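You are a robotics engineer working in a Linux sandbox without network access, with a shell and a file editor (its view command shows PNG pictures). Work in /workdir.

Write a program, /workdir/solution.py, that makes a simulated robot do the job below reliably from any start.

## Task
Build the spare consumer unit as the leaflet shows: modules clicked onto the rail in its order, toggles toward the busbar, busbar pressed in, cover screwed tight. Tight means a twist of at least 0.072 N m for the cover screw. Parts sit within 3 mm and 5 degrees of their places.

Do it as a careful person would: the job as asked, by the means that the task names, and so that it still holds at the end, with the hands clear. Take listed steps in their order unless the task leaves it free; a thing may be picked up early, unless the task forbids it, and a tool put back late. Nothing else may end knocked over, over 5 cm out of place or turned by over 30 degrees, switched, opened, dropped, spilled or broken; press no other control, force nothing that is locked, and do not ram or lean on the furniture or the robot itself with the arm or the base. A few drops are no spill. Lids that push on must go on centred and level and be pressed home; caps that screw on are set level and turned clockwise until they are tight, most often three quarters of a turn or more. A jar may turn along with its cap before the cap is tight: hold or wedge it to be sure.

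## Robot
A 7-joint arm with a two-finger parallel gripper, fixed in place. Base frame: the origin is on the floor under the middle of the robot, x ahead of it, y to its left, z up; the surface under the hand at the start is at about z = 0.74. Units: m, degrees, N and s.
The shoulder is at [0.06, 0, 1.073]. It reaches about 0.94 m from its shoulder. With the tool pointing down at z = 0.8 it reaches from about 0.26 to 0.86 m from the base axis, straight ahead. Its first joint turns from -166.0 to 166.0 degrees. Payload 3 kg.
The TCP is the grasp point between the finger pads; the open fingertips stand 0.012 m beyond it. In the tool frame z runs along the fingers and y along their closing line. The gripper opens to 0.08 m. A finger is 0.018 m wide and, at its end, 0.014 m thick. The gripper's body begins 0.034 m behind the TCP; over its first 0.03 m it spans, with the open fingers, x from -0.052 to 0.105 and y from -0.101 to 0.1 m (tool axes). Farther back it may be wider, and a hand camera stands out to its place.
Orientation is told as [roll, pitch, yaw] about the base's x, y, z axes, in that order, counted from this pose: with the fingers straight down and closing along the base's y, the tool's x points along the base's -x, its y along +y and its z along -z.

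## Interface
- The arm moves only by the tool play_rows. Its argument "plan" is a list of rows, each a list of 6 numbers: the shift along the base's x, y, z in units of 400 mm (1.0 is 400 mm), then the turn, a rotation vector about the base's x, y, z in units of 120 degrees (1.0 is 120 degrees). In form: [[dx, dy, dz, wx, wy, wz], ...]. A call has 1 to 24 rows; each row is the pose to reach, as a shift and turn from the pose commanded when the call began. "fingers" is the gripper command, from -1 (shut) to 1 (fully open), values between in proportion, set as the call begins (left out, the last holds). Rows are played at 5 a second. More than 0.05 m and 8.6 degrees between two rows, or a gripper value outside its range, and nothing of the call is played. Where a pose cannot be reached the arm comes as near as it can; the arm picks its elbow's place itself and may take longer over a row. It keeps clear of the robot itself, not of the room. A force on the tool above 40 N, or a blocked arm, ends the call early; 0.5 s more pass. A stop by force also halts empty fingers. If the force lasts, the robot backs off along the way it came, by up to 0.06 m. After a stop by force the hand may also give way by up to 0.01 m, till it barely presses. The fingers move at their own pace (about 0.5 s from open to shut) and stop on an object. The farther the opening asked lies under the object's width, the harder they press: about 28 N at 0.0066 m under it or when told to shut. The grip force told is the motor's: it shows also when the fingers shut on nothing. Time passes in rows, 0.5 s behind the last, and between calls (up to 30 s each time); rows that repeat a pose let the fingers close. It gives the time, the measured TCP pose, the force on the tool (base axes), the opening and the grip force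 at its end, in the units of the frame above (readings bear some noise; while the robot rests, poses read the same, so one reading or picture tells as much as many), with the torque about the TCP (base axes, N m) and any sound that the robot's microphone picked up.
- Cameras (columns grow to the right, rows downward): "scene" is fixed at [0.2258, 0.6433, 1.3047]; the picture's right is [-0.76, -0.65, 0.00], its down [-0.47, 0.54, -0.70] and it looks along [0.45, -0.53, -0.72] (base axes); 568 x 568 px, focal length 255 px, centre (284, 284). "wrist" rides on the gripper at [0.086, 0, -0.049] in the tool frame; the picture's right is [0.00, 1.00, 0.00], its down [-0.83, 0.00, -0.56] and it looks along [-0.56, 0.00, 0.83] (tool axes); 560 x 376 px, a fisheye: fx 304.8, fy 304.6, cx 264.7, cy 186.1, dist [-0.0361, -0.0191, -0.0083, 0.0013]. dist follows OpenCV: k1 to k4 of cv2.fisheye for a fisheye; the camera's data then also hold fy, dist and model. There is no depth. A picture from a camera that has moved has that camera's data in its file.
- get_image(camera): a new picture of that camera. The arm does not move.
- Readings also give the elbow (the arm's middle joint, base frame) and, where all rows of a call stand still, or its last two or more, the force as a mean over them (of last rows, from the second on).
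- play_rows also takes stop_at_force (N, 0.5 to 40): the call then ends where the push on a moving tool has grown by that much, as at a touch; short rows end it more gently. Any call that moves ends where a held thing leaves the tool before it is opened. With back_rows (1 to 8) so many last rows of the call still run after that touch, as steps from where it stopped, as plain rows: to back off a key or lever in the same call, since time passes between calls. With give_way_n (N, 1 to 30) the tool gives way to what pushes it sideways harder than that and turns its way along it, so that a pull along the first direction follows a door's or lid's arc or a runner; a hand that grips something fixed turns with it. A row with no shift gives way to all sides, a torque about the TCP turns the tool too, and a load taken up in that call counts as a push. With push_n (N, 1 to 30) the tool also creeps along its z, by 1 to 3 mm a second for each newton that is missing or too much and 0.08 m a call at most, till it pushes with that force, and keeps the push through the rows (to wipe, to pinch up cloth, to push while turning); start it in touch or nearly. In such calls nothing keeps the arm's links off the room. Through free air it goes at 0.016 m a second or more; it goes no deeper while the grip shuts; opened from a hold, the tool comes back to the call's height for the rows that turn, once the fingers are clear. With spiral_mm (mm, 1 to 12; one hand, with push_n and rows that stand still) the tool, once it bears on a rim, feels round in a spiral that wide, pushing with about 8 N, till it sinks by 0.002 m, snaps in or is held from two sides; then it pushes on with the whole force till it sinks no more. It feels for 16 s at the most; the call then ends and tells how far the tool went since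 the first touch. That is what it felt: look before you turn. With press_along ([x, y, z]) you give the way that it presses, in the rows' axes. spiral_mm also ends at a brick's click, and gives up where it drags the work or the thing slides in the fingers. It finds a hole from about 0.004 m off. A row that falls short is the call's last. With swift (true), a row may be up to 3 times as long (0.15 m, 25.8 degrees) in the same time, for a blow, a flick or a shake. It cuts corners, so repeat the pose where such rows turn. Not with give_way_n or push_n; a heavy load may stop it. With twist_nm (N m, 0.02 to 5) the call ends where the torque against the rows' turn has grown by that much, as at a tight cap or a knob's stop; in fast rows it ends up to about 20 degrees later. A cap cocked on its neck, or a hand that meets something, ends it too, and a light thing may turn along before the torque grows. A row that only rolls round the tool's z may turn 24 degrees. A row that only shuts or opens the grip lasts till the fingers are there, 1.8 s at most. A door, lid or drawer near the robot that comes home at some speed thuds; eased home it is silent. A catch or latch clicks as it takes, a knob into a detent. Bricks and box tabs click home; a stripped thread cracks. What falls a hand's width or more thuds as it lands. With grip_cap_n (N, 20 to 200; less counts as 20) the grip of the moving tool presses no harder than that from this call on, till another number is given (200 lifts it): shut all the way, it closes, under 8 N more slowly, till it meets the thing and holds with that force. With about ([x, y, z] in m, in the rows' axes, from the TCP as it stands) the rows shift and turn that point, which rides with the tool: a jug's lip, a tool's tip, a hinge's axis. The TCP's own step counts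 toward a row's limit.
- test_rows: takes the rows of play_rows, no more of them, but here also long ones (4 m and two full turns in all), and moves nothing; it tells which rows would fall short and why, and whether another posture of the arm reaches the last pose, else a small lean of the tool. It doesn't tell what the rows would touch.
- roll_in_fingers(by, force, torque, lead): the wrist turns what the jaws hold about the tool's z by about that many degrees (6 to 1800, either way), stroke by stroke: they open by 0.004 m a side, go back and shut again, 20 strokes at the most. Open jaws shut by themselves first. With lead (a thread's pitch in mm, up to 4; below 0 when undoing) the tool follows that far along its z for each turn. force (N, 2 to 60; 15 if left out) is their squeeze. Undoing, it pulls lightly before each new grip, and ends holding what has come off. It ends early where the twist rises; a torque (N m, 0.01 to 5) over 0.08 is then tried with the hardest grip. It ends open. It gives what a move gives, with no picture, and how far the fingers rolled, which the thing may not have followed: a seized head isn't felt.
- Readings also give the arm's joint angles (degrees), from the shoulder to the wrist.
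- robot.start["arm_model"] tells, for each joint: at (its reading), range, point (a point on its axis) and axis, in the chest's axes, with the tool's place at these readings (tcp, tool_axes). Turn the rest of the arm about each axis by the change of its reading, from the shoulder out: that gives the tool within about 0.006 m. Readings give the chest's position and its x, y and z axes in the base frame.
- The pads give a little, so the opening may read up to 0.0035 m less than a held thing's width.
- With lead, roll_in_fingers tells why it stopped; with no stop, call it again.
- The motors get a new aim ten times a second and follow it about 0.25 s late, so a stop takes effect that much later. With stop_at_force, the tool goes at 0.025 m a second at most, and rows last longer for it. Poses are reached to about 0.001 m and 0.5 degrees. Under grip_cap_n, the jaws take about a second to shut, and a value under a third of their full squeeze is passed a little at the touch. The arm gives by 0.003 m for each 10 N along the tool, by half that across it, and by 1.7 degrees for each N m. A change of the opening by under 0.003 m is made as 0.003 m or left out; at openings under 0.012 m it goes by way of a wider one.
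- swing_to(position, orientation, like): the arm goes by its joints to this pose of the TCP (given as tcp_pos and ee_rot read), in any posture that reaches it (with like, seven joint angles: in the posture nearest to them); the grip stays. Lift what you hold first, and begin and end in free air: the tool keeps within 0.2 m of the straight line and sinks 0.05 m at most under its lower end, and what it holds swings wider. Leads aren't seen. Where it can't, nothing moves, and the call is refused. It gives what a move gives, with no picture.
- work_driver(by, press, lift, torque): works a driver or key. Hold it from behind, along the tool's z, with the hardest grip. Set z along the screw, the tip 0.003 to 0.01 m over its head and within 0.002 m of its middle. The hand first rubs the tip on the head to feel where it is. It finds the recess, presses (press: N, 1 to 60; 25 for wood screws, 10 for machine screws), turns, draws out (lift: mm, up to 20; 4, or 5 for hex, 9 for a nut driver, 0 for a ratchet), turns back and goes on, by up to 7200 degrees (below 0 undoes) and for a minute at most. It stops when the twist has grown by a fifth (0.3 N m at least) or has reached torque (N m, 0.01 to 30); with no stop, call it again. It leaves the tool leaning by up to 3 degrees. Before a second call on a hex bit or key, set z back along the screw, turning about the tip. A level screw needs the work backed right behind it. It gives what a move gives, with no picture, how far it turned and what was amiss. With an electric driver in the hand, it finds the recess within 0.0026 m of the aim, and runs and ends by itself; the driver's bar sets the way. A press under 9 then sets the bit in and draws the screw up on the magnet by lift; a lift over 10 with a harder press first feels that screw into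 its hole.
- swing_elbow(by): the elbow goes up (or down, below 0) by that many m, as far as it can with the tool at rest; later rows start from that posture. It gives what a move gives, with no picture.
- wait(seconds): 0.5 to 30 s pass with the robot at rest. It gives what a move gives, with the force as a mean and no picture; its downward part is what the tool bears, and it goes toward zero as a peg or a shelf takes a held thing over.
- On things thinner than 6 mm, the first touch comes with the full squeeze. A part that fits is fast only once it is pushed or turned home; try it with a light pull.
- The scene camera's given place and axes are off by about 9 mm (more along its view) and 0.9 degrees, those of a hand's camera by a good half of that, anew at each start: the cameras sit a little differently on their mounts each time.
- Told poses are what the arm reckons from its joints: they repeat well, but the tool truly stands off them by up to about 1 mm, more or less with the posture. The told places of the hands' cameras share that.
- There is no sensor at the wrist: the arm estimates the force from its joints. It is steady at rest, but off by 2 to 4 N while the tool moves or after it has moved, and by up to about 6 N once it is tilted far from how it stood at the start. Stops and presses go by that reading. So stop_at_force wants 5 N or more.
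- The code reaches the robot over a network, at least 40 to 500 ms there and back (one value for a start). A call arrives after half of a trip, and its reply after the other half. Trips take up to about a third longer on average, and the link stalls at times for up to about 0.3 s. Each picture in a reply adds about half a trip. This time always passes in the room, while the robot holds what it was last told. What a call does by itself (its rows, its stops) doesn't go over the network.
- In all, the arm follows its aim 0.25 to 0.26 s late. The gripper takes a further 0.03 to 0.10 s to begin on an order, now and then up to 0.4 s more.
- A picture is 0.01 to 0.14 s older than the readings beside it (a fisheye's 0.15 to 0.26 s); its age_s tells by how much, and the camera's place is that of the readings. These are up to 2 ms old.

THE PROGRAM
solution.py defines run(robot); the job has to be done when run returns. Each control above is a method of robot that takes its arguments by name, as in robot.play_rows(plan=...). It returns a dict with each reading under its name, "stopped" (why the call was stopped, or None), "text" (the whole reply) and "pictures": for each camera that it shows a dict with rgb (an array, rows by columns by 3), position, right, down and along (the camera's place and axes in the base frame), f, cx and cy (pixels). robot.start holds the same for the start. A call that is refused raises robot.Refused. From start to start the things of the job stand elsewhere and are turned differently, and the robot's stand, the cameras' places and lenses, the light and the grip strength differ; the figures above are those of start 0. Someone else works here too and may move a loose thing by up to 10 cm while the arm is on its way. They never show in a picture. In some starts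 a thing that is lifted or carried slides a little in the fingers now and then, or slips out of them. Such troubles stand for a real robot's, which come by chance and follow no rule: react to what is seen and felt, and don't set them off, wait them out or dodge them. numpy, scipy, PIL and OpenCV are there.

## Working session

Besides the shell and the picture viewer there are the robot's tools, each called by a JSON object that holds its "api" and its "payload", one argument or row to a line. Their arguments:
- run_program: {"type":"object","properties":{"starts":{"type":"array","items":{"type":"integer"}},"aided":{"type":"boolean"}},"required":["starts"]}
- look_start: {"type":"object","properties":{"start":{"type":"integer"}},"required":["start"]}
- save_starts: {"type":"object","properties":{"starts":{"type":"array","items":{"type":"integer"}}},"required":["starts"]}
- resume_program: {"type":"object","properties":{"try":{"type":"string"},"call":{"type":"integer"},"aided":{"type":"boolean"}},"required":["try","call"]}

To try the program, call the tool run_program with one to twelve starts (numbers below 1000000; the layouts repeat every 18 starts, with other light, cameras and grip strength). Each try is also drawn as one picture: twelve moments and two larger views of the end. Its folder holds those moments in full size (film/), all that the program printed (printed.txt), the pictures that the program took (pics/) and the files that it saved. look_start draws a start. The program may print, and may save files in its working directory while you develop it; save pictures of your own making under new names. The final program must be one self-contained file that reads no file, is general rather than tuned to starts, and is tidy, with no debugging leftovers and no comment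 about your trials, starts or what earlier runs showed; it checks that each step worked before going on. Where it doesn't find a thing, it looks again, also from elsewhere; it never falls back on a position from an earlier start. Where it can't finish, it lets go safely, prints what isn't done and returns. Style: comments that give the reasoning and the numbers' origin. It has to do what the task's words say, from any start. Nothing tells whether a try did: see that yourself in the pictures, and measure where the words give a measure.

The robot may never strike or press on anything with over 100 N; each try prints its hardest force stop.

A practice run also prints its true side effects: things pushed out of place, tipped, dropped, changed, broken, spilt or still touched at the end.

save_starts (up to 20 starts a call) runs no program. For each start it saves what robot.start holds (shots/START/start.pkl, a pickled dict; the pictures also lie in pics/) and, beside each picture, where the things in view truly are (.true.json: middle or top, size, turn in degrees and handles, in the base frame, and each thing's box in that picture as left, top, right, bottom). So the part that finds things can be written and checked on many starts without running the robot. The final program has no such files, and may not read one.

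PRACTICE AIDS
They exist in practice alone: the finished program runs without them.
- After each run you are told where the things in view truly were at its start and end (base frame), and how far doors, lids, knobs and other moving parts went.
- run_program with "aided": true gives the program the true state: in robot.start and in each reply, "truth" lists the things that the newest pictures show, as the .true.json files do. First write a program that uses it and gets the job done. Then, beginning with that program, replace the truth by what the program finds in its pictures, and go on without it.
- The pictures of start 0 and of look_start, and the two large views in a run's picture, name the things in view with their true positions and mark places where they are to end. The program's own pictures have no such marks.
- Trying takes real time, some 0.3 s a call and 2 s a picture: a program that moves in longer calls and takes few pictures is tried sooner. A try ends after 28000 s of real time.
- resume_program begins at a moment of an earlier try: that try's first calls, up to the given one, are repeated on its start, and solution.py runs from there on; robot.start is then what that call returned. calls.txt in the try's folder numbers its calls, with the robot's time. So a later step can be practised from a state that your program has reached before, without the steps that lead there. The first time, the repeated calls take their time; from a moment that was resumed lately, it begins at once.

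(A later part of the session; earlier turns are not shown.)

{"api": "run_program", "payload": {
  "starts": [98,102,110,94,96,100,105]
}}

```text
start 98: the program ran to its end; ended at 1242 s after 793 calls; force stops 0; side effects: none; picture: runs/047_start98/film.png
truly, at the start (base frame, m): front cover middle [0.563, 0.368, 0.778], turned -45.0 degrees; main switch middle [0.164, 0.731, 0.77], turned -19.0 degrees; safety switch middle [0.15, 0.849, 0.77], turned 121.0 degrees; forty amp breaker middle [0.062, 0.692, 0.79], turned -45.0 degrees; thirty-two amp breaker middle [0.229, 0.709, 0.79], turned -45.0 degrees; sixteen amp breaker middle [-0.001, 0.755, 0.79], turned -45.0 degrees; sixteen amp breaker middle [0.133, 0.621, 0.79], turned -45.0 degrees; six amp breaker middle [0.098, 0.656, 0.79], turned -45.0 degrees; six amp breaker middle [0.087, 0.851, 0.79], turned -45.0 degrees; blank module middle [0.031, 0.723, 0.786], turned -45.0 degrees; busbar middle [0.171, 0.451, 0.753], turned 118.0 degrees; consumer unit board middle [0.317, 0.529, 0.754], turned -45.0 degrees; consumer unit base middle [0.352, 0.564, 0.787], turned -45.0 degrees; cross screwdriver middle [0.479, 0.274, 0.767], turned -45.0 degrees
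truly, at the end (base frame, m): front cover middle [0.563, 0.368, 0.778], turned -45.0 degrees; main switch middle [0.41, 0.508, 0.797], turned -45.0 degrees; safety switch middle [0.384, 0.533, 0.797], turned -45.0 degrees; forty amp breaker middle [0.365, 0.552, 0.797], turned -45.0 degrees; thirty-two amp breaker middle [0.352, 0.565, 0.797], turned -45.0 degrees; sixteen amp breaker middle [0.327, 0.59, 0.797], turned -45.0 degrees; sixteen amp breaker middle [0.34, 0.578, 0.797], turned -45.0 degrees; six amp breaker middle [0.301, 0.616, 0.797], turned -46.0 degrees; six amp breaker middle [0.314, 0.603, 0.797], turned -45.0 degrees; blank module middle [0.289, 0.628, 0.793], turned -45.0 degrees; busbar middle [-0.006, 0.633, 0.75], turned 135.0 degrees; consumer unit board middle [0.317, 0.529, 0.754], turned -45.0 degrees; consumer unit base middle [0.352, 0.565, 0.787], turned -45.0 degrees
truly, parts that move: bench leaf turns from 0 (shut) to 90 (open) degrees: -0 at the start, -0 to -0 on the way, -0 at the end
clock 1238 cpu 141 heard {'snap': 9, 'pop': 0}
Gave up: there is no way to take the busbar.
Not done: busbar not mounted, cover not mounted, cover screw not mounted, cover screw not mounted.

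start 102: the program ran to its end; ended at 1526 s after 1130 calls; force stops 0; side effects: none; picture: runs/047_start102/film.png
truly, at the start (base frame, m): front cover middle [0.658, -0.038, 0.778], turned -90.0 degrees; main switch middle [0.663, 0.51, 0.79], turned -90.0 degrees; safety switch middle [0.663, 0.58, 0.79], turned -90.0 degrees; forty amp breaker middle [0.533, 0.545, 0.79], turned -90.0 degrees; thirty-two amp breaker middle [0.663, 0.44, 0.79], turned -90.0 degrees; sixteen amp breaker middle [0.533, 0.635, 0.79], turned -90.0 degrees; sixteen amp breaker middle [0.533, 0.445, 0.79], turned -90.0 degrees; six amp breaker middle [0.533, 0.495, 0.79], turned -90.0 degrees; six amp breaker middle [0.663, 0.64, 0.79], turned -90.0 degrees; blank module middle [0.533, 0.59, 0.786], turned -90.0 degrees; busbar middle [0.46, 0.289, 0.756], turned -111.0 degrees; cover screw middle [0.488, -0.037, 0.755], turned 160.0 degrees; cross screwdriver middle [0.533, -0.045, 0.767], turned -90.0 degrees; consumer unit board middle [0.598, 0.25, 0.754], turned -90.0 degrees; consumer unit base middle [0.648, 0.25, 0.787], turned -90.0 degrees
truly, at the end (base frame, m): front cover middle [0.649, 0.25, 0.814], turned -90.0 degrees; main switch middle [0.649, 0.169, 0.797], turned -91.0 degrees; safety switch middle [0.649, 0.205, 0.796], turned -90.0 degrees; forty amp breaker middle [0.649, 0.232, 0.797], turned -91.0 degrees; thirty-two amp breaker middle [0.649, 0.25, 0.797], turned -90.0 degrees; sixteen amp breaker middle [0.649, 0.286, 0.797], turned -90.0 degrees; sixteen amp breaker middle [0.649, 0.268, 0.797], turned -90.0 degrees; six amp breaker middle [0.649, 0.322, 0.797], turned -90.0 degrees; six amp breaker middle [0.649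, 0.304, 0.797], turned -90.0 degrees; blank module middle [0.649, 0.34, 0.793], turned -89.0 degrees; cover screw middle [0.649, 0.363, 0.819], turned 106.0 degrees; cover screw middle [0.649, 0.137, 0.819], turned -138.0 degrees; cross screwdriver middle [0.546, -0.047, 0.767], turned -91.0 degrees; consumer unit board middle [0.599, 0.25, 0.754], turned -90.0 degrees; consumer unit base middle [0.649, 0.25, 0.787], turned -90.0 degrees; consumer unit leaflet middle [0.891, 0.177, 0.873], turned -87.0 degrees
clock 1526 cpu 102 heard {'snap': 11, 'pop': 1}
The unit is built and both screws are tight.

start 110: the program ran to its end; ended at 2027 s after 1298 calls; force stops 0; side effects: none; picture: runs/047_start110/film.png
truly, at the start (base frame, m): front cover middle [0.563, 0.297, 0.778], turned -45.0 degrees; main switch middle [0.179, 0.688, 0.79], turned -45.0 degrees; safety switch middle [0.129, 0.738, 0.79], turned -45.0 degrees; forty amp breaker middle [0.062, 0.621, 0.79], turned -45.0 degrees; thirty-two amp breaker middle [0.228, 0.639, 0.79], turned -45.0 degrees; sixteen amp breaker middle [-0.001, 0.684, 0.79], turned -45.0 degrees; sixteen amp breaker middle [0.133, 0.55, 0.79], turned -45.0 degrees; six amp breaker middle [0.098, 0.585, 0.79], turned -45.0 degrees; six amp breaker middle [0.087, 0.78, 0.79], turned -45.0 degrees; blank module middle [0.03, 0.653, 0.786], turned -45.0 degrees; busbar middle [0.013, 0.546, 0.753], turned -45.0 degrees; consumer unit board middle [0.317, 0.458, 0.754], turned -45.0 degrees; consumer unit base middle [0.352, 0.494, 0.787], turned -45.0 degrees; consumer unit leaflet middle [0.528, 0.643, 0.873], turned -47.0 degrees
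truly, at the end (base frame, m): front cover middle [0.352, 0.495, 0.814], turned -45.0 degrees; main switch middle [0.409, 0.437, 0.797], turned -45.0 degrees; safety switch middle [0.384, 0.463, 0.797], turned -45.0 degrees; forty amp breaker middle [0.365, 0.482, 0.797], turned -45.0 degrees; thirty-two amp breaker middle [0.352, 0.495, 0.797], turned -45.0 degrees; sixteen amp breaker middle [0.327, 0.52, 0.797], turned -45.0 degrees; sixteen amp breaker middle [0.339, 0.508, 0.797], turned -45.0 degrees; six amp breaker middle [0.314, 0.533, 0.797], turned -45.0 degrees; six amp breaker middle [0.301, 0.546, 0.797], turned -45.0 degrees; blank module middle [0.289, 0.558, 0.793], turned -45.0 degrees; cover screw middle [0.432, 0.415, 0.819], turned 167.0 degrees; cross screwdriver middle [0.482, 0.206, 0.767], turned -45.0 degrees; consumer unit board middle [0.317, 0.459, 0.754], turned -45.0 degrees; consumer unit base middle [0.352, 0.495, 0.787], turned -45.0 degrees
truly, parts that move: bench leaf turns from 0 (shut) to 90 (open) degrees: -0 at the start, -0 to -0 on the way, -0 at the end
clock 2026 cpu 154 heard {'snap': 10, 'pop': 0}
The unit is built and both screws are tight.

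start 94: the program ran to its end; ended at 1888 s after 1363 calls; force stops 2, the hardest at 40 N; side effects: none; picture: runs/047_start94/film.png
truly, at the start (base frame, m): front cover middle [0.563, 0.297, 0.778], turned -45.0 degrees; main switch middle [0.19, 0.682, 0.77], turned 88.0 degrees; safety switch middle [0.139, 0.739, 0.77], turned 80.0 degrees; forty amp breaker middle [0.062, 0.621, 0.79], turned -45.0 degrees; thirty-two amp breaker middle [0.228, 0.639, 0.79], turned -45.0 degrees; sixteen amp breaker middle [-0.001, 0.684, 0.79], turned -45.0 degrees; sixteen amp breaker middle [0.133, 0.55, 0.79], turned -45.0 degrees; six amp breaker middle [0.098, 0.585, 0.79], turned -45.0 degrees; six amp breaker middle [0.087, 0.78, 0.79], turned -45.0 degrees; blank module middle [0.03, 0.653, 0.786], turned -45.0 degrees; busbar middle [0.171, 0.432, 0.756], turned 21.0 degrees; cover screw middle [0.279, 0.327, 0.756], turned -25.0 degrees; cover screw middle [0.438, 0.189, 0.756], turned 154.0 degrees; cross screwdriver middle [0.479, 0.204, 0.767], turned -45.0 degrees; consumer unit board middle [0.317, 0.458, 0.754], turned -45.0 degrees; consumer unit base middle [0.352, 0.494, 0.787], turned -45.0 degrees
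truly, at the end (base frame, m): front cover middle [0.353, 0.494, 0.814], turned -45.0 degrees; main switch middle [0.41, 0.437, 0.797], turned -45.0 degrees; safety switch middle [0.384, 0.462, 0.797], turned -45.0 degrees; forty amp breaker middle [0.365, 0.481, 0.796], turned -45.0 degrees; thirty-two amp breaker middle [0.353, 0.494, 0.796], turned -44.0 degrees; sixteen amp breaker middle [0.327, 0.52, 0.797], turned -45.0 degrees; sixteen amp breaker middle [0.34, 0.507, 0.796], turned -45.0 degrees; six amp breaker middle [0.314, 0.532, 0.797], turned -45.0 degrees; six amp breaker middle [0.302, 0.545, 0.797], turned -45.0 degrees; blank module middle [0.289, 0.558, 0.793], turned -45.0 degrees; cover screw middle [0.432, 0.414, 0.819], turned -58.0 degrees; cross screwdriver middle [0.461, 0.208, 0.767], turned -45.0 degrees; consumer unit board middle [0.317, 0.458, 0.754], turned -45.0 degrees; consumer unit base middle [0.353, 0.494, 0.787], turned -45.0 degrees
truly, parts that move: bench leaf turns from 0 (shut) to 90 (open) degrees: -0 at the start, -0 to -0 on the way, -0 at the end
clock 1888 cpu 176 heard {'snap': 13, 'pop': 3}
The unit is built and both screws are tight.

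start 96: the program ran to its end; ended at 1877 s after 1165 calls; force stops 0; side effects: none; picture: runs/047_start96/film.png
truly, at the start (base frame, m): front cover middle [0.374, -0.561, 0.778], turned -54.0 degrees; main switch middle [0.759, -0.108, 0.79], turned -135.0 degrees; safety switch middle [0.808, -0.059, 0.79], turned -135.0 degrees; forty amp breaker middle [0.692, 0.008, 0.79], turned -135.0 degrees; thirty-two amp breaker middle [0.709, -0.158, 0.79], turned -135.0 degrees; sixteen amp breaker middle [0.755, 0.072, 0.79], turned -135.0 degrees; sixteen amp breaker middle [0.621, -0.062, 0.79], turned -135.0 degrees; six amp breaker middle [0.656, -0.027, 0.79], turned -135.0 degrees; six amp breaker middle [0.851, -0.016, 0.79], turned -135.0 degrees; blank module middle [0.723, 0.04, 0.786], turned -135.0 degrees; busbar middle [0.543, -0.138, 0.756], turned 66.0 degrees; cover screw middle [0.235, -0.355, 0.755], turned 174.0 degrees; cross screwdriver middle [0.274, -0.409, 0.767], turned -135.0 degrees; consumer unit board middle [0.529, -0.246, 0.754], turned -135.0 degrees; consumer unit base middle [0.564, -0.281, 0.787], turned -135.0 degrees; consumer unit leaflet middle [0.732, -0.452, 0.873], turned -136.0 degrees
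truly, at the end (base frame, m): front cover middle [0.565, -0.28, 0.814], turned -135.0 degrees; main switch middle [0.508, -0.338, 0.797], turned -135.0 degrees; safety switch middle [0.533, -0.313, 0.797], turned -135.0 degrees; forty amp breaker middle [0.553, -0.293, 0.797], turned -135.0 degrees; thirty-two amp breaker middle [0.565, -0.281, 0.797], turned -135.0 degrees; sixteen amp breaker middle [0.591, -0.255, 0.797], turned -135.0 degrees; sixteen amp breaker middle [0.578, -0.268, 0.797], turned -135.0 degrees; six amp breaker middle [0.603, -0.243, 0.797], turned -135.0 degrees; six amp breaker middle [0.616, -0.23, 0.797], turned -135.0 degrees; blank module middle [0.629, -0.217, 0.793], turned -135.0 degrees; cover screw middle [0.485, -0.361, 0.819], turned 18.0 degrees; cross screwdriver middle [0.276, -0.41, 0.767], turned -136.0 degrees; consumer unit board middle [0.529, -0.246, 0.754], turned -135.0 degrees; consumer unit base middle [0.565, -0.281, 0.787], turned -135.0 degrees
truly, parts that move: bench leaf turns from 0 (shut) to 90 (open) degrees: -0 at the start, -0 to -0 on the way, -0 at the end
clock 1877 cpu 96 heard {'snap': 10, 'pop': 0}
The unit is built and both screws are tight.

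start 100: the program ran to its end; ended at 1939 s after 1391 calls; force stops 0; side effects: none; picture: runs/047_start100/film.png
truly, at the start (base frame, m): front cover middle [0.608, -0.088, 0.778], turned -90.0 degrees; main switch middle [0.692, 0.45, 0.77], turned -8.0 degrees; safety switch middle [0.613, 0.53, 0.79], turned -90.0 degrees; forty amp breaker middle [0.483, 0.495, 0.79], turned -90.0 degrees; thirty-two amp breaker middle [0.613, 0.39, 0.79], turned -90.0 degrees; sixteen amp breaker middle [0.483, 0.585, 0.79], turned -90.0 degrees; sixteen amp breaker middle [0.483, 0.395, 0.79], turned -90.0 degrees; six amp breaker middle [0.483, 0.445, 0.79], turned -90.0 degrees; six amp breaker middle [0.613, 0.59, 0.79], turned -90.0 degrees; blank module middle [0.483, 0.54, 0.786], turned -90.0 degrees; busbar middle [0.439, 0.307, 0.756], turned -62.0 degrees; cover screw middle [0.42, 0.199, 0.756], turned 148.0 degrees; cover screw middle [0.428, -0.033, 0.763], turned -90.0 degrees; consumer unit board middle [0.548, 0.2, 0.754], turned -90.0 degrees; consumer unit base middle [0.598, 0.2, 0.787], turned -90.0 degrees; cross screwdriver middle [0.483, -0.095, 0.767], turned -90.0 degrees
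truly, at the end (base frame, m): front cover middle [0.598, 0.2, 0.814], turned -90.0 degrees; main switch middle [0.598, 0.119, 0.797], turned -90.0 degrees; safety switch middle [0.598, 0.155, 0.797], turned -90.0 degrees; forty amp breaker middle [0.598, 0.182, 0.797], turned -90.0 degrees; thirty-two amp breaker middle [0.598, 0.2, 0.797], turned -90.0 degrees; sixteen amp breaker middle [0.598, 0.236, 0.797], turned -90.0 degrees; sixteen amp breaker middle [0.598, 0.218, 0.797], turned -90.0 degrees; six amp breaker middle [0.598, 0.254, 0.797], turned -90.0 degrees; six amp breaker middle [0.598, 0.272, 0.796], turned -90.0 degrees; blank module middle [0.598, 0.29, 0.793], turned -90.0 degrees; cover screw middle [0.598, 0.087, 0.819], turned -46.0 degrees; cross screwdriver middle [0.475, -0.098, 0.767], turned -102.0 degrees; plain blue tile middle [0.395, -0.16, 0.557], turned -1.0 degrees; plain yellow tile middle [0.395, -0.08, 0.557], turned 1.0 degrees; cream and green tile middle [0.395, 0.0, 0.557], turned 180.0 degrees; consumer unit board middle [0.548, 0.2, 0.754], turned -90.0 degrees
clock 1939 cpu 166 heard {'snap': 10, 'pop': 0}
The unit is built and both screws are tight.

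start 105: the program ran to its end; ended at 2043 s after 1339 calls; force stops 0; side effects: none; picture: runs/047_start105/film.png
truly, at the start (base frame, m): front cover middle [0.598, 0.332, 0.778], turned -45.0 degrees; main switch middle [0.238, 0.764, 0.77], turned 85.0 degrees; safety switch middle [0.167, 0.716, 0.77], turned 31.0 degrees; forty amp breaker middle [0.098, 0.656, 0.79], turned -45.0 degrees; thirty-two amp breaker middle [0.264, 0.674, 0.79], turned -45.0 degrees; sixteen amp breaker middle [0.034, 0.72, 0.79], turned -45.0 degrees; sixteen amp breaker middle [0.168, 0.585, 0.79], turned -45.0 degrees; six amp breaker middle [0.133, 0.621, 0.79], turned -45.0 degrees; six amp breaker middle [0.123, 0.815, 0.79], turned -45.0 degrees; blank module middle [0.066, 0.688, 0.786], turned -45.0 degrees; busbar middle [0.139, 0.497, 0.756], turned 158.0 degrees; cover screw middle [0.402, 0.325, 0.756], turned 128.0 degrees; cover screw middle [0.468, 0.204, 0.756], turned -156.0 degrees; cross screwdriver middle [0.515, 0.239, 0.767], turned -45.0 degrees
truly, at the end (base frame, m): front cover middle [0.387, 0.528, 0.814], turned -45.0 degrees; main switch middle [0.445, 0.472, 0.797], turned -45.0 degrees; safety switch middle [0.419, 0.497, 0.797], turned -45.0 degrees; forty amp breaker middle [0.4, 0.516, 0.797], turned -45.0 degrees; thirty-two amp breaker middle [0.387, 0.529, 0.797], turned -45.0 degrees; sixteen amp breaker middle [0.362, 0.554, 0.797], turned -45.0 degrees; sixteen amp breaker middle [0.375, 0.542, 0.797], turned -45.0 degrees; six amp breaker middle [0.337, 0.58, 0.797], turned -45.0 degrees; six amp breaker middle [0.349, 0.567, 0.797], turned -45.0 degrees; blank module middle [0.324, 0.592, 0.793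], turned -45.0 degrees; cover screw middle [0.467, 0.449, 0.819], turned -24.0 degrees; cross screwdriver middle [0.511, 0.26, 0.767], turned -46.0 degrees; consumer unit board middle [0.352, 0.493, 0.754], turned -45.0 degrees; consumer unit base middle [0.387, 0.529, 0.787], turned -45.0 degrees
truly, parts that move: bench leaf turns from 0 (shut) to 90 (open) degrees: -0 at the start, -0 to -0 on the way, -0 at the end
clock 2043 cpu 191 heard {'snap': 10, 'pop': 0}
The unit is built and both screws are tight.
```

```bash
cd /workdir; grep -n -i busbar runs/047_start98/log.txt | cut -c1-200 | head -60; tail -30 runs/047_start98/log.txt | cut -c1-200
```

```text
12:[78s v19] find busbar 0.64 (-208.1,47.5,1.4) up[-0.94, 0.1, 0.34] yaw73.0
54:[288s v42]   measure busbar 3 0.35 (-208.5,48.5,1.0) up[-0.97, 0.11, 0.22] yaw72.9
240:[934s v103] move busbar (-208.9,47.7,1.4) up[-0.94, 0.1, 0.34] yaw73.6 (-199.9,43.4,16.9) y-16 p30 -> (-203.4,50.0,-0.6) up[-0.47, -0.0, 0.88] yaw0.0 (-206.6,50.0,17.5) y-0 p-12 w28 cost 3.7 
241:[940s v104]   measure busbar 2 0.87 (-208.6,47.8,0.3) up[-0.96, 0.1, 0.25] yaw73.5
243:[940s v104] move busbar (-208.6,47.8,0.3) up[-0.96, 0.1, 0.25] yaw73.5 (-198.3,43.2,14.8) y-16 p35 -> (-203.4,50.0,-0.6) up[-0.47, -0.0, 0.88] yaw0.0 (-206.6,50.0,17.5) y-0 p-12 w28 cost 4.9 
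244:[945s v105]   measure busbar 3 0.83 (-208.8,48.0,-0.4) up[-0.98, 0.1, 0.17] yaw73.5
246:[945s v105] move busbar (-208.8,48.0,-0.4) up[-0.98, 0.1, 0.17] yaw73.5 (-197.2,43.2,13.5) y-17 p30 -> (-203.4,300.0,-0.6) up[-0.47, -0.0, 0.88] yaw0.0 (-206.9,300.0,17.8) y-0 p-22 w28 cost 5.3 
255:[981s v109]   measure busbar 1 0.22 (-203.8,300.8,-0.6) up[-0.47, 0.0, 0.88] yaw0.2
256:[981s v109] move busbar (-203.8,300.8,-0.6) up[-0.47, 0.0, 0.88] yaw0.2 (-204.9,300.8,18.4) y0 p3 -> (-35.0,9.3,54.7) up[-0.0, -0.0, 1.0] yaw0.0 (-44.8,9.3,71.0) y0 p-25 w28 cost 0.3 FINAL
257:[986s v110]   measure busbar 2 0.5 (-205.6,301.3,-1.5) up[-0.68, -0.0, 0.74] yaw-0.1
259:[986s v110] move busbar (-205.6,301.3,-1.5) up[-0.68, -0.0, 0.74] yaw-0.1 (-201.9,301.3,17.2) y-0 p17 -> (-35.0,9.3,54.7) up[-0.0, -0.0, 1.0] yaw0.0 (-44.8,9.3,71.0) y0 p-25 w28 cost 0.4 FINAL
260:[990s v111]   measure busbar 3 0.52 (-205.5,301.3,-1.6) up[-0.68, -0.0, 0.74] yaw-0.0
268:[1003s v112] mount_busbar TROUBLE stopped in row 4: the held thing left the tool; the commanded pose is now the measured one
270:[1023s v117] find busbar 0.59 (-204.6,301.8,-2.5) up[-0.9, 0.0, -0.44] yaw-89.9
272:[1038s v120]   measure busbar 3 0.61 (-204.5,301.5,-2.3) up[-0.89, 0.01, -0.47] yaw-89.9
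273:[1038s v120] next_move TROUBLE there is no way to take the busbar
274:[1038s v120] mount_next TROUBLE there is no way to take the busbar
276:[1057s v123]   measure busbar 3 0.61 (-204.6,301.8,-2.5) up[-0.89, 0.0, -0.46] yaw-89.9
277:[1057s v123] next_move TROUBLE there is no way to take the busbar
278:[1057s v123] mount_next TROUBLE there is no way to take the busbar
280:[1077s v126]   measure busbar 3 0.59 (-204.5,301.6,-2.1) up[-0.89, 0.0, -0.46] yaw-89.9
281:[1077s v126] next_move TROUBLE there is no way to take the busbar
282:[1077s v126] mount_next TROUBLE there is no way to take the busbar
284:[1097s v129]   measure busbar 3 0.61 (-204.5,301.6,-2.3) up[-0.89, 0.0, -0.47] yaw-89.9
285:[1097s v129] next_move TROUBLE there is no way to take the busbar
286:[1097s v129] mount_next TROUBLE there is no way to take the busbar
288:[1118s v132]   measure busbar 3 0.61 (-204.6,301.8,-2.3) up[-0.88, 0.0, -0.47] yaw-89.9
289:[1118s v132] next_move TROUBLE there is no way to take the busbar
290:[1118s v132] mount_next TROUBLE there is no way to take the busbar
292:[1137s v135]   measure busbar 3 0.6 (-204.6,301.9,-2.3) up[-0.89, 0.0, -0.46] yaw-89.9
293:[1137s v135] next_move TROUBLE there is no way to take the busbar
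294:[1137s v135] mount_next TROUBLE there is no way to take the busbar
296:[1157s v138]   measure busbar 3 0.57 (-204.8,301.8,-2.3) up[-0.89, 0.0, -0.46] yaw-90.0
297:[1157s v138] next_move TROUBLE there is no way to take the busbar
298:[1157s v138] mount_next TROUBLE there is no way to take the busbar
300:[1177s v141]   measure busbar 3 0.59 (-204.6,301.8,-2.3) up[-0.88, 0.0, -0.47] yaw-89.9
301:[1177s v141] next_move TROUBLE there is no way to take the busbar
302:[1177s v141] mount_next TROUBLE there is no way to take the busbar
304:[1198s v144]   measure busbar 3 0.59 (-204.6,302.0,-2.2) up[-0.89, 0.0, -0.46] yaw-89.9
305:[1198s v144] next_move TROUBLE there is no way to take the busbar
306:[1198s v144] mount_next TROUBLE there is no way to take the busbar
308:[1219s v147]   measure busbar 3 0.59 (-204.6,301.9,-2.3) up[-0.89, 0.0, -0.46] yaw-89.9
309:[1219s v147] next_move TROUBLE there is no way to take the busbar
310:[1219s v147] mount_next TROUBLE there is no way to take the busbar
312:[1238s v150]   measure busbar 3 0.6 (-204.5,301.8,-2.3) up[-0.88, 0.0, -0.47] yaw-89.9
313:[1238s v150] next_move TROUBLE there is no way to take the busbar
314:[1238s v150] mount_next TROUBLE there is no way to take the busbar
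337:<run_path>.Trouble: there is no way to take the busbar
[1219s v147] mount_next TROUBLE there is no way to take the busbar
[1223s v147] freed
[1238s v150]   measure busbar 3 0.6 (-204.5,301.8,-2.3) up[-0.88, 0.0, -0.47] yaw-89.9
[1238s v150] next_move TROUBLE there is no way to take the busbar
[1238s v150] mount_next TROUBLE there is no way to take the busbar
[1238s v150] Traceback (most recent call last):
  File "solution.py", line 2884, in _b
    try: _build(j)
         ~~~~~~^^^
  File "solution.py", line 2741, in build
    self.attempt(self.mount_next)
    ~~~~~~~~~~~~^^^^^^^^^^^^^^^^^
  File "solution.py", line 2522, in attempt
    return step(*arguments)
  File "solution.py", line 2806, in g
    try: r = f(*a, **k)
             ~^^^^^^^^^
  File "solution.py", line 2577, in mount_next
    if self.hand.fetch(part):
       ~~~~~~~~~~~~~~~^^^^^^
  File "solution.py", line 2091, in fetch
    move = next_move(self.arm.joints, part, goals, bench.things(), bench.frame, row)
  File "solution.py", line 2806, in g
    try: r = f(*a, **k)
             ~^^^^^^^^^
  File "solution.py", line 1647, in next_move
    raise Trouble(f"there is no way to take the {part.name}")
<run_path>.Trouble: there is no way to take the busbar

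[1242s v150] freed
```

View /workdir/runs/047_start98/film.png

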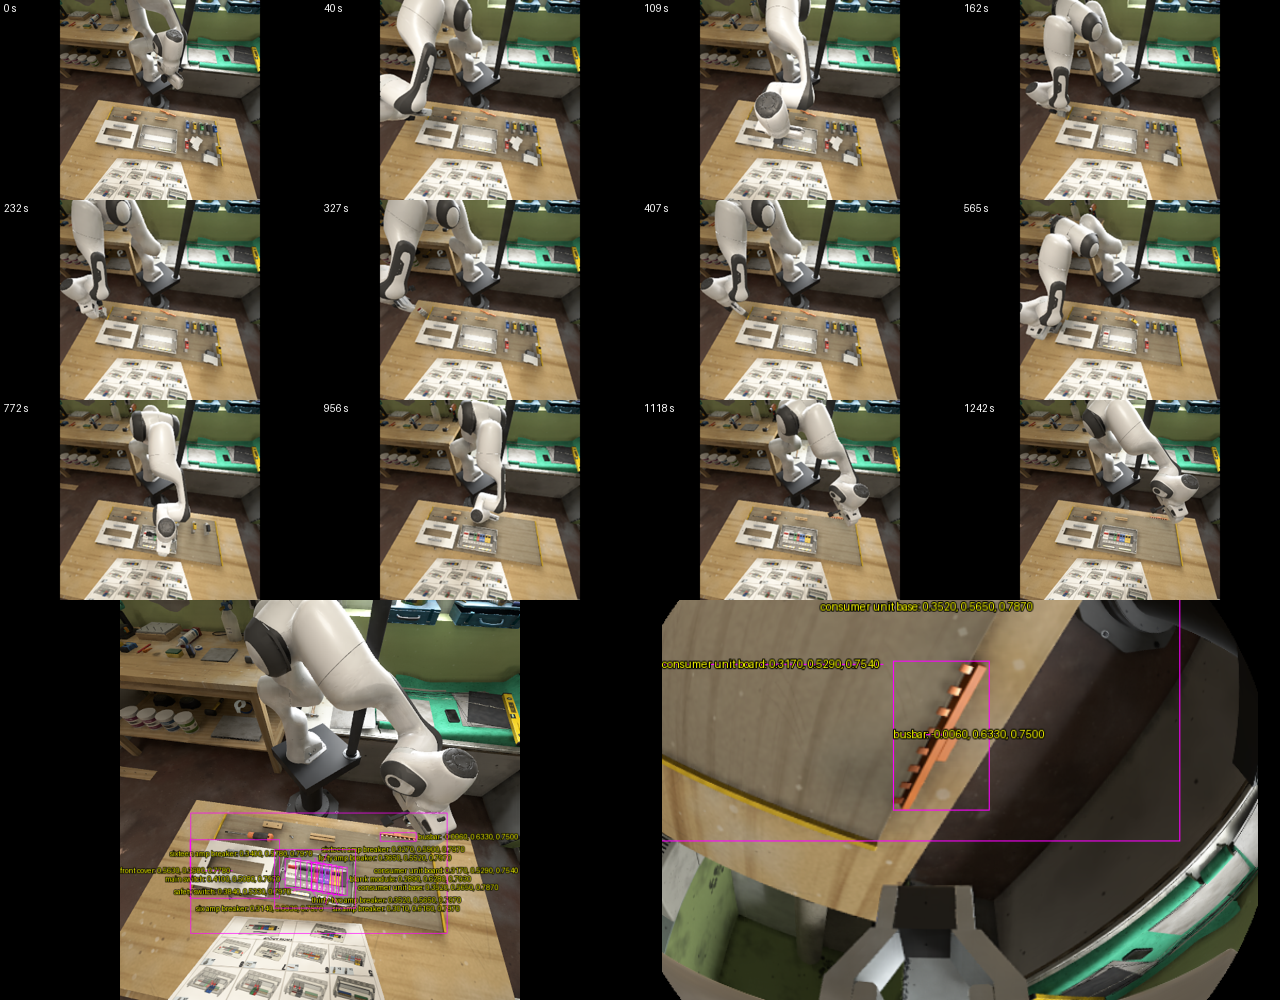

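```bash
cd /workdir; cat src/e_plan.py
```

```text
# ---------------------------------------------------------------------------- room for the hand

class Relief:
    """The height of the highest thing over each square mm of the board frame. What is
    clear of it can also come straight down to there and leave straight up."""

    CORNER, SIZE = np.array([-0.4, -0.75]), np.array([900, 1500])

    def __init__(self, things, frame):
        self.frame = frame
        heights = np.full(self.SIZE, BENCH, np.float32)
        boxes = [carry(inverse(frame) @ thing.pose, list(itertools.product(*hull)))
                 for thing in things for hull in thing.shape.slices]
        for corners in sorted(boxes, key=lambda c: c[:, 2].max()):
            footprint = cv2.convexHull(np.int32((corners[:, :2] - self.CORNER)[:, ::-1] / MM * 16))
            cv2.fillConvexPoly(heights, footprint, float(corners[:, 2].max()), shift=4)
        self.widened = {0: heights}
        self.holes = [carry(thing.pose, hole[[0, 1, 3]]) for thing in things for hole in thing.shape.holes]

    def widen(self, margin):
        if margin not in self.widened:
            self.widened[margin] = cv2.dilate(self.widened[0], disc(2 * margin + 1))
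        return self.widened[margin]

    def under(self, points, margin=0):
        """The greatest height within a margin (mm) of each point of the board frame."""
        cells = np.clip((points[..., :2] - self.CORNER) / MM + 0.5, 0, self.SIZE - 1).astype(np.int32)
        return self.widen(margin)[cells[..., 0], cells[..., 1]]

    def clearance(self, poses, points, margin):
        """For each pose: how high over all things a cloud of points stays that rides on it."""
        local = np.float32(inverse(self.frame) @ np.reshape(poses, (-1, 4, 4)))
        spots = np.float32(points) @ local[:, :3, :3].transpose(0, 2, 1) + local[:, None, :3, 3]
        return (spots[..., 2] - self.under(spots, margin)).min(1)


def swept(profile, ys, step):
    """Points round a profile in the tool's x and z, at each of the ys (mm)."""
    profile = np.array(profile, float)
    ring = np.vstack([np.linspace(a, b, int(np.ceil(np.linalg.norm(b - a) / step)), endpoint=False)
                      for a, b in zip(profile, np.roll(profile, -1, 0))])
    return np.array([(x, y, z) for x, z in ring for y in ys]) * MM


# The hand, from the task's figures: its tapered body, the camera's cube on its stalk, the
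# box on the other side, and the wrist.
FINGERTIP = 12.3 * MM
HAND = np.vstack([
    swept([(-24, -34), (24, -34), (32, -70), (32, -104), (-32, -104), (-32, -70)], np.linspace(-101, 101, 27), 9),
    swept([(70, -52), (84, -43), (100, -52), (107, -64), (100, -85), (30, -105), (30, -85)], np.linspace(-21, 21, 6), 9),
    swept([(-53, -45), (-28, -45), (-28, -104), (-53, -104)], np.linspace(-21, 21, 6), 9),
    swept([(-48, -104), (48, -104), (55, -260), (-55, -260)], np.linspace(-45, 45, 7), 16)])
FINGER = np.vstack([swept([(-9, 12.3), (9, 12.3), (9, -6), (-9, -6)], np.linspace(0, 14, 6), 3),
                    swept([(-10.5, -6), (10.5, -6), (10.5, -20), (-10.5, -20)], (0, 7, 14, 17, 20), 4),
                    swept([(-10.5, -20), (10.5, -20), (10.5, -36), (-10.5, -36)], (5, 12, 19, 23, 27), 4)])
# The forearm and the joints behind the wrist are taken as a row of balls.
BALL = 0.075 * unit(np.array(list(itertools.product((-1, -0.5, 0, 0.5, 1), (-1, -0.5, 0, 0.5, 1), (-1, -0.2)))))


def fingers(opening):
    one = FINGER + opening / 2 * Y
    return np.vstack([one, one * (1, -1, 1)])


def forearm_room(joints, relief, angles):
    """How high over all things the forearm stays in each posture. Near the wrist it bulges
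    out to one side, along the sixth joint's axis."""
    _, axes, points = joints.forward(np.radians(angles))
    elbow, wrist = points[:, 3], points[:, 5]
    middles = [wrist + (elbow - wrist) * part + aside * axes[:, 5]
               for part, aside in ((0, 0), (0, 0.06), (0.2, 0.04), (0.4, 0))]
    balls = carry(inverse(relief.frame), np.stack(middles, 1))[:, :, None] + BALL
    return (balls[..., 2] - relief.under(balls, 15)).min((1, 2))


def arm_ease(joints, relief, tools):
    """Joints.solve's ease, but -1 also where the forearm would meet something. In a hard pose
    the arm may well hold its elbow lower than the model does."""
    angles, ease = joints.solve(tools)
    return np.where(forearm_room(joints, relief, angles) > 0.04 * (ease <= HARD), ease, -1.0)


# ---------------------------------------------------------------------------- grips

# tool: the tool's pose in the part's frame; room: how far each finger stands off before it
# shuts; cost: how much less sure the grip is than the part's best one; mounts: whether the
# part can be put in its place with it; rough: whether it may turn any way in the pads.
Grip = collections.namedtuple("Grip", "tool width room cost mounts rough", defaults=[False])


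def both_ways(at, down, closing, width, room, cost, mounts=False):
    """The two grips with the TCP at a point and the fingers along down (mm)."""
    return [Grip(pose(np.array(at) * MM, np.column_stack([np.cross(y, down), y, down])),
                 width * MM, room * MM, cost, mounts) for y in (closing, -closing)]


def sin_cos(degrees):
    return np.sin(np.radians(degrees)), np.cos(np.radians(degrees))


def module_grips(shape):
    """A module is longer than the jaws open, so it is mostly taken by the ends of its nose.
    Leaning fingers turn a lying module upright, or reach a far one."""
    half = float(shape.high[1] / MM)
    grips = []
    for lean in (0, 12, 24, 35, 45, 55, 65, 75, 90):
        s, c = sin_cos(lean)
        height = 44.1 + 2 + 12.3 * c + 9 * s  # the finger's lowest corner clears the shoulder
        insets = [0] * (lean < 50) + [half] * (lean > 20) + [half - 8] * (lean > 20 and half > 12)
        for side, inset in itertools.product(BOTH if lean else (1,), insets):
            # The fingers are wider than a module, so they keep 2 mm away from its neighbour.
            grips += both_ways((0, -side * inset + 2 * (lean < 20), height), (0, side * s, -c), X, 44.8, 6,
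                               0.3 * (inset == half), mounts=lean < 20)
    for lean in (0, -20, 20, -35, 35, -50, 50):  # by the nose's sides, to move it only
        s, c = sin_cos(lean)
        grips += both_ways((0, 0, 56), (s, 0, -c), Y, 2 * half, 5, 0.3)
    for side, lean in itertools.product(BOTH, (0, -20, 20)):  # lying, from notch to nose
        s, c = sin_cos(lean)
        grips += both_ways((4, -side * (half - 1), 36.6), (s, side * c, 0), Z, 62.8, 5, 0.5)
    return grips


def busbar_grips():
    """By the ends of its tab. The fingers' end faces just clear the bar, and when they lean,
    the ground that it lies on. Leaning most, they get only half of the tab, so they go nearest."""
    grips = []
    for lean, side in itertools.product((0, 15, 25, 40, 45, 50, 55, 78, 90), BOTH):
        s, c = sin_cos(lean)
        x = 3.5 - 9 * c if lean > 20 else 0
        z = (17.3 if 30 < lean < 60 else 18.3) + (9 * s if x - 9 * c > -4.2 else (x + 4.2) * s / c)
        grips += both_ways((side * (x - 12.3 * s), 0, z + 12.3 * c), (side * s, 0, -c), Y, 27.8, 6, 0, mounts=lean < 55)
    # Lying, from its back to its prongs' tips, to move it only. Of a leaning finger, the part
    # that is lower than the prongs lies 5 mm behind the middle of its end.
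    for side, (lean, y) in itertools.product(BOTH, [(0, 0), *itertools.product((0, -30, 30), (-27, 27, -45, 45))]):
        s, c = sin_cos(lean)
        width = 16.8 if y else 25.8
        grips += both_ways((side * (3.5 - 12.3 * c - 9 * abs(s)), y + 5 * np.sign(lean) - 12.3 * s, width / 2),
                           (side * c, s, 0), Z, width, 5, 1 + abs(y) / 40 + abs(lean) / 10)
    return grips


def cover_grips():
    return [grip for side, lean in itertools.product(BOTH, (0, -15, 15)) for s, c in [sin_cos(lean)]
            for grip in both_ways((46 * side, 0, 40.2 + 12.3 * c + 9 * abs(s)), (0, s, -c), X, 11.4, 8,
                                  abs(lean) / 10, mounts=True)]


def screw_grips():
    """By the head, which comes 2.5 mm inside the fingers' ends and as far inside their
    corners, so that leaning fingers reach it on the ground. Leaning by 50 degrees there, the
    most that the hand allows, they have to lean by 31 degrees to hold it upright."""
    grips = both_ways((0, 0, 8.8), -Z, X, 8.4, 4, 0, mounts=True)
    for lean, x in itertools.product((31, 41, 56, 81, 106, 130, 155), (-6.2, 0, 6.2)):
        s, c = sin_cos(lean)
        grips += both_ways((0, x * c + 9.8 * s, -2 - x * s + 9.8 * c), (0, -s, -c), X, 8.4, 4,
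                           0.5 * (lean > 31), mounts=lean < 45)
    return grips


def driver_grips():
    """By the handle, so near to its butt that this can swing in between the fingers; by the
    handle's neck or, at a pinch, by the shank to move it only."""
    places = ((175, 32.5, (57, 72, 87), 0), (135, 28.5, (60, 87, 115), 1), (116, 25.5, (60, 87, 115), 2),
              (92, 5.4, (87, 110), 6))
    return [grip for z, width, leans, cost in places for lean, room in itertools.product(leans, (6, 3))
            for s, c in [sin_cos(lean)] for up in [1 if width > 6 else 5]
            for grip in both_ways((0, up * s, z + up * c), (0, -s, -c), X, width, room, cost + (room < 6), lean == 57)]


class Part(Thing):
    """A loose thing with its grips and its place in the unit (base's frame). It is the same
    again when turned about its z by any of spins."""

    def __init__(self, name, shape, place, grips, spins=(0,)):
        super().__init__(name, shape)
        self.place, self.grips, self.spins = place, grips, spins
        self.home = None  # where it lay when it was first taken
        self.mounted, self.tight = False, False
        self.failures = []  # the tool's poses at which something went wrong with it
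        # True edge fits have merits from 0.33 up, false ones up to 0.15. A screw's silhouette
        # gives 0.7 or more, other marks up to 0.6.
        self.least_merit = 0.65 if shape is SCREW else 0.2

    def spun(self, where):
        return [where @ turn(Z, spin) for spin in self.spins]


Move = collections.namedtuple("Move", "part start grip goal final cost")


class Planner:
    """Finds the cheapest way to bring a part to its place, by one grip or by way of
    free places on the bench where it is put down and taken anew."""

    def __init__(self, joints, part, others, frame):
        self.joints, self.part, self.others, self.frame = joints, part, others, frame
        self.relief = Relief(others, frame)
        self.onward = 0.0  # what first_move found to be left to pay by way of the best stop

    def strain(self, tools):
        """What the arm's posture adds to the cost of each pose, and each failure there before."""
        parts = np.array_split(tools, 1 + len(tools) // 1000)
        ease = np.concatenate([arm_ease(self.joints, self.relief, part) for part in parts])
        costs = np.where(ease > 4, np.maximum(0, 20 - ease) ** 2 / 50 + 5 * (ease <= HARD), np.inf)
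        for failed in self.part.failures:
            costs += 2 * (np.abs((tools - failed) * (1, 1, 1, 10)).max((1, 2)) < 0.15)  # 9 degrees, 15 mm
        return costs

    def costs(self, poses, grips=None):
        """For each of the part's poses and each grip: its cost, or infinity."""
        relief, grips = self.relief, grips or self.part.grips
        tools = np.reshape(poses, (-1, 1, 4, 4)) @ np.array([grip.tool for grip in grips])
        tilt = np.degrees(np.arccos(np.clip(-tools[..., 2, 2], -1, 1)))
        costs = np.where((tilt < 76) & (np.abs(tools[..., 2, 1]) < 0.4), (tilt / 50) ** 2, np.inf)
        for k, grip in enumerate(grips):
            tips = fingers(grip.width + 2 * grip.room)
            # Cloud, margin beside it (mm) and under it, and the cost of having less.
            for cloud, beside, below, cost in ((tips, 1, 0.2 * MM, np.inf), (HAND, 5, 1.5 * MM, np.inf),
                                               (tips, 5, 0, 1), (HAND, 15, 6 * MM, 1)):
                live = np.flatnonzero(np.isfinite(costs[:, k]))
                costs[live, k] += np.where(relief.clearance(tools[live, k], cloud, beside) > below, 0, cost)
            costs[:, k] += grip.cost
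        live = np.isfinite(costs)
        if live.any():
            costs[live] += self.strain(tools[live])
        return costs

    def free_places(self, keep_off=None, rests=None):
        """Resting poses on the roomiest flat spots of board and bench that the arm reaches
        well, away from a point that is to be cleared."""
        relief, shape = self.relief, self.part.shape
        spots = grid(0.6, 0.01)
        x0, x1, y0, y1 = BENCH_TOP
        inside = np.minimum.reduce([spots[:, 0] - x0, x1 - spots[:, 0], spots[:, 1] - y0, y1 - spots[:, 1]])
        reach = np.linalg.norm((carry(self.frame, spots) - self.joints.points[0])[:, :2], axis=1)
        spots = spots[(inside > 0.05) & (reach > 0.33) & (reach < 0.74)]
        if keep_off is not None:
            spots = spots[np.linalg.norm((carry(self.frame, spots) - keep_off)[:, :2], axis=1) > 0.17]
        spots[:, 2] = ground_under(carry(self.frame, spots), self.frame)
        # Roomy is far from the things that stand high, and from any step.
        cells = np.int32((spots[:, :2] - relief.CORNER) / MM).T
        heights = relief.widen(0)
        to_high, to_step = (cv2.distanceTransform(np.uint8(free), cv2.DIST_L2, 3)[cells[0], cells[1]] for free in
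                            (heights < 25 * MM, relief.widen(1) == heights))
        roominess = np.where(to_step > 14, np.minimum(to_high, 130) + 2 * np.minimum(to_step, 50), -1)
        places = []
        for _ in range(16):
            best = roominess.argmax()
            if roominess[best] < 0:
                break
            roominess[np.linalg.norm(spots - spots[best], axis=1) < 0.06] = -1
            for rotation, yaw in itertools.product(rests or shape.rests, range(0, 360, 30)):
                place = pose(spots[best]) @ turn(Z, yaw) @ lowered(shape, rotation)
                points = carry(place, shape.skin[::2])
                level = spots[best, 2]
                if relief.under(points, 5).max() < level + MM and relief.under(points).min() > level - MM \
                        and points[:, 0].min() > x0 + 0.01 and np.abs(points[:, 1]).max() < y1 - 0.01:
                    places.append(self.frame @ place)
        return places

    def ladders(self):
        """A lying busbar has to be turned by 90 degrees, but at the unit the hand can lean by only
        25 with ease. So on its way it may lean on the board's edge like a ladder, prongs down."""
        places, tilt = [], 28
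        s, c = sin_cos(tilt)
        for side, y in itertools.product(BOTH, np.arange(-0.35, 0.36, 0.05)) if self.part.shape is BUSBAR else ():
            edge = (BOARD.low if side > 0 else BOARD.high)[0]
            place = self.frame @ shift(edge - side * (4.7 * MM - BENCH * s) / c, y, BENCH) @ turn(Y, side * tilt)
            if all(t.distance(carry(place, BUSBAR.edges[::9])).min() > 0.012 for t in self.others if t.shape is not BOARD):
                places.append(place)
        return places

    def enters_part(self, where, grip):
        """Whether the open fingers would come down on the part itself, as they may on a tilted one."""
        tips = carry(grip.tool, fingers(grip.width + 2 * grip.room)[::2])
        return any(self.part.shape.distance(tips + lift * where[2, :3]).min() < 0 for lift in np.arange(0, 0.02, 0.002))

    def first_move(self, goals, stops=()):
        """The first move of the cheapest way to one of the goals, or None; without goals, it
        ends on one of the stops. Each putting down costs 3, each metre carried to it 2."""
        part = self.part
        starts, places = part.spun(part.pose), [*goals, *stops]
        taking = self.costs(starts)
        for start, grip in np.argwhere(np.isfinite(taking)) if not part.shape.round else ():
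            taking[start, grip] += 6 * self.enters_part(starts[start], part.grips[grip])
        if not places or not np.isfinite(taking).any():
            return None
        costs = self.costs(places)
        costs[:len(goals), [not grip.mounts for grip in part.grips]] = np.inf
        away = np.array([np.linalg.norm(place[:3, 3] - starts[0][:3, 3]) for place in places])
        left = np.r_[np.zeros(len(goals)), np.full(len(stops), np.inf)]
        for _ in range(3):
            by_grip = (costs + left[:, None]).min(0)
            left = np.minimum(left, (costs + by_grip).min(1) + 3 + 2 * away)
        if not goals:  # where it is easily taken again
            left = costs.min(1) + 2 * away
        self.onward = left[len(goals):].min(initial=np.inf)
        total = taking.min(0) + costs + left[:, None]
        place, grip = np.unravel_index(total.argmin(), total.shape)
        if np.isfinite(total.min()):
            return Move(part, starts[taking[:, grip].argmin()], part.grips[grip], places[place],
                        bool(place < len(goals)), total.min())
        return None

    def hand_turns(self, step, pitches, rolls):
        """Orientations of the tool, and the cost of each one's lean."""
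        angles = list(itertools.product(range(0, 360, step), pitches, rolls))
        return (np.array([self.frame @ tool_pose((0, 0, 0), yaw, pitch) @ turn(X, roll) for yaw, pitch, roll in angles]),
                np.abs(angles) @ (0, 1 / 30, 1 / 10))

    def screw_pinches(self):
        """(tool, opening, cost) with the fingers just over the ground and the head between them."""
        part = self.part
        tips, head = fingers(25 * MM), carry(part.pose, -2 * MM * Z)
        ground = self.frame[2, 3] + self.relief.under(carry(inverse(self.frame) @ part.pose, SCREW_RINGS)).min()
        ground = max(ground, carry(part.pose, SCREW_RINGS)[:, 2].min() - 2 * MM)
        for tool, cost in zip(*self.hand_turns(10, (0, -2, 2, -4, 4, -7, 7, -12, 12, -20, 20, -30, 30),
                                               (0, -2.5, 2.5, -5, 5, -10, 10))):
            sunk = (tips @ tool[2, :3]).min()
            skew = abs(tool[:3, 1] @ part.pose[:3, 2])  # best held across or end to end
            for along in (0, -3, 3, -6, 6, -7.5, 7.5, -9, 9):
                at = part.middle + along * MM * tool[:3, 0]
                at = at + (ground + 0.5 * MM - sunk - at[2]) / tool[2, 2] * tool[:3, 2]
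                x, _, z = np.abs((head - at) @ tool[:3, :3]) / MM
                if x < 10 and z < 12:
                    yield pose(at, tool[:3, :3]), 25, \
                        cost + 3 * skew * np.sqrt(1 - skew ** 2) + max(0, x - 5) / 2 + max(0, z - 9)

    def face_pinches(self):
        """(tool, opening, cost) with the pads within 35 degrees of two opposite faces."""
        part, shape = self.part, self.part.shape
        turns, costs = self.hand_turns(15, (0, -15, 15, -30, 30, -45, 45), (0, -8, 8, -16, 16))
        depths, cells = np.arange(1, 72) * MM, set()
        for point, normal in zip(shape.skin, shape.normals):
            solid = depths[shape.distance(point - np.outer(depths, normal)) < 0]
            width = solid.max(initial=MM)
            middle = point - normal * width / 2
            cell = (*np.round(middle / (5 * shape.step)), *np.round(np.abs(normal) * 2))
            if width < min(69, 1.5 * len(solid)) * MM and cell not in cells:
                cells.add(cell)
                skews = np.degrees(np.arccos(np.minimum(np.abs(turns[:, :3, 1] @ part.pose[:3, :3] @ normal), 1)))
                lever = np.linalg.norm(middle - shape.middle) / (25 * MM)
                for k, shallow, room in itertools.product(np.flatnonzero(skews < 35), (0, 1), (12, 24)):
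                    at = carry(part.pose, middle) - 7 * MM * shallow * turns[k, :3, 2]
                    yield pose(at, turns[k, :3, :3]), min(80, 4 * round((width / MM + room) / 4)), \
                        costs[k] + skews[k] / 15 + lever + shallow

    def pinch(self):
        """For a part in a tight spot or an odd pose: a move to a free place with any pose of the
        hand that gets some of it between the pads, however it then turns in them. Or None."""
        part, screw = self.part, self.part.shape is SCREW
        options = list(self.screw_pinches() if screw else self.face_pinches())
        if not options:
            return None
        tools, openings, costs = map(np.array, zip(*options))
        relief = self.relief if screw else Relief([*self.others, part], self.frame)
        for body, beside, below, cost in ((False, 1, 0.2 * MM, np.inf), (True, 1, MM, np.inf), (False, 3, 0, 1),
                                          (True, 3, 2 * MM, 2), (True, 6, 3 * MM, 1), (True, 12, 6 * MM, 1)):
            for opening in set(openings):
                live, cloud = np.flatnonzero(np.isfinite(costs) & (openings == opening)), fingers(opening * MM)
                for some in np.array_split(live, 1 + len(live) // 500):
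                    costs[some] += np.where(relief.clearance(tools[some], HAND if body else cloud, beside) > below, 0, cost)
        best = np.argsort(costs)[:600]
        costs = costs[best] + self.strain(tools[best])
        if not np.isfinite(costs.min()):
            return None
        best = best[costs.argmin()]
        grip = Grip(inverse(part.pose) @ tools[best], (openings[best] - 6) * MM, 3 * MM, 0, False, rough=True)
        goal = self.landing(grip)
        return None if goal is None else Move(part, part.pose, grip, goal, False, 4 + costs.min())

    def landing(self, grip):
        """Where to let a pinched part go: on a free place, with the hand leant so that the part is
        near to a pose in which it rests, and will be easily taken from that. Or None."""
        part, shape, options = self.part, self.part.shape, []
        tips = carry(grip.tool, fingers(grip.width + 2 * grip.room))
        for pitch, roll in itertools.product(range(-45, 46, 15), (0, -22, 22)):
            held = tool_pose((0, 0, 0), 0, pitch) @ turn(X, roll) @ inverse(pose(rotation=grip.tool[:3, :3]))
            tilts = [min(np.linalg.norm(held[2, :3] - spun[2, :3]) for spun in part.spun(rest)) for rest in shape.rests]
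            drop = max(0, -carry(lowered(shape, held), tips)[:, 2].min())
            options.append((2 * min(tilts) + 0.6 * tilts[0] + drop / (20 * MM) + abs(pitch) / 150 + abs(roll) / 60, held, drop))
        for _, held, drop in sorted(options, key=lambda option: option[0])[:4]:
            places = np.reshape(self.free_places(part.middle, [held]), (-1, 4, 4))
            if len(places):
                costs = self.costs(shift(z=drop + 2 * MM) @ places, [grip])[:, 0] + np.minimum(self.costs(places).min(1), 10) \
                    + 4 * np.linalg.norm(places[:, :3, 3] - part.middle, axis=1)
                if np.isfinite(costs.min()):
                    return shift(z=drop + 2 * MM) @ places[costs.argmin()]
        return None


def next_move(joints, part, goals, things, frame, row=()):
    """The next move that brings a part nearer to its goals: of the part itself, or else of one
    of the fewest loose neighbours without which there is room to take it. For a part that has
    fallen into the unit, modules may have to come off the row again, the last one first."""
    def planner(mover, gone=()):
        return Planner(joints, mover, [t for t in things if t is not mover and t not in gone], frame)

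    def best(planner, pinching):
        direct = planner.first_move(goals)
        if direct and direct.cost < 3.5:  # no way by a stop costs less
            return direct
        move = planner.first_move(goals, planner.free_places() + planner.ladders() if goals else planner.free_places(part.middle))
        to_beat = (move.cost if move else 1000) - planner.onward
        pinch = pinching and to_beat > 5 and planner.pinch()
        return pinch if pinch and pinch.cost < to_beat else move

    near = sorted((t for t in things if t is not part and isinstance(t, Part) and not t.mounted),
                  key=lambda t: t.distance([part.middle])[0])[:5]
    near = [t for t in near if t.distance([part.middle])[0] < 0.2]
    groups = [gone for count in range(5) for gone in itertools.combinations(near, count)]
    # A pinch does a screw no harm. For the other parts it comes second to moving neighbours.
    ways = [*itertools.product((False, True)[part.shape is SCREW:], groups),
            *((True, (*row[::-1][:count + 1], *near)) for count in range(len(row)))]
    for pinching, gone in ways:
        move = best(planner(part, gone), pinching)
        if move and not gone:
            return move
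        for mover in map(planner, gone if move else ()):
            move = mover.first_move((), mover.free_places(part.middle)) or pinching and mover.pinch()
            if move:
                return move
    raise Trouble(f"there is no way to take the {part.name}")
```

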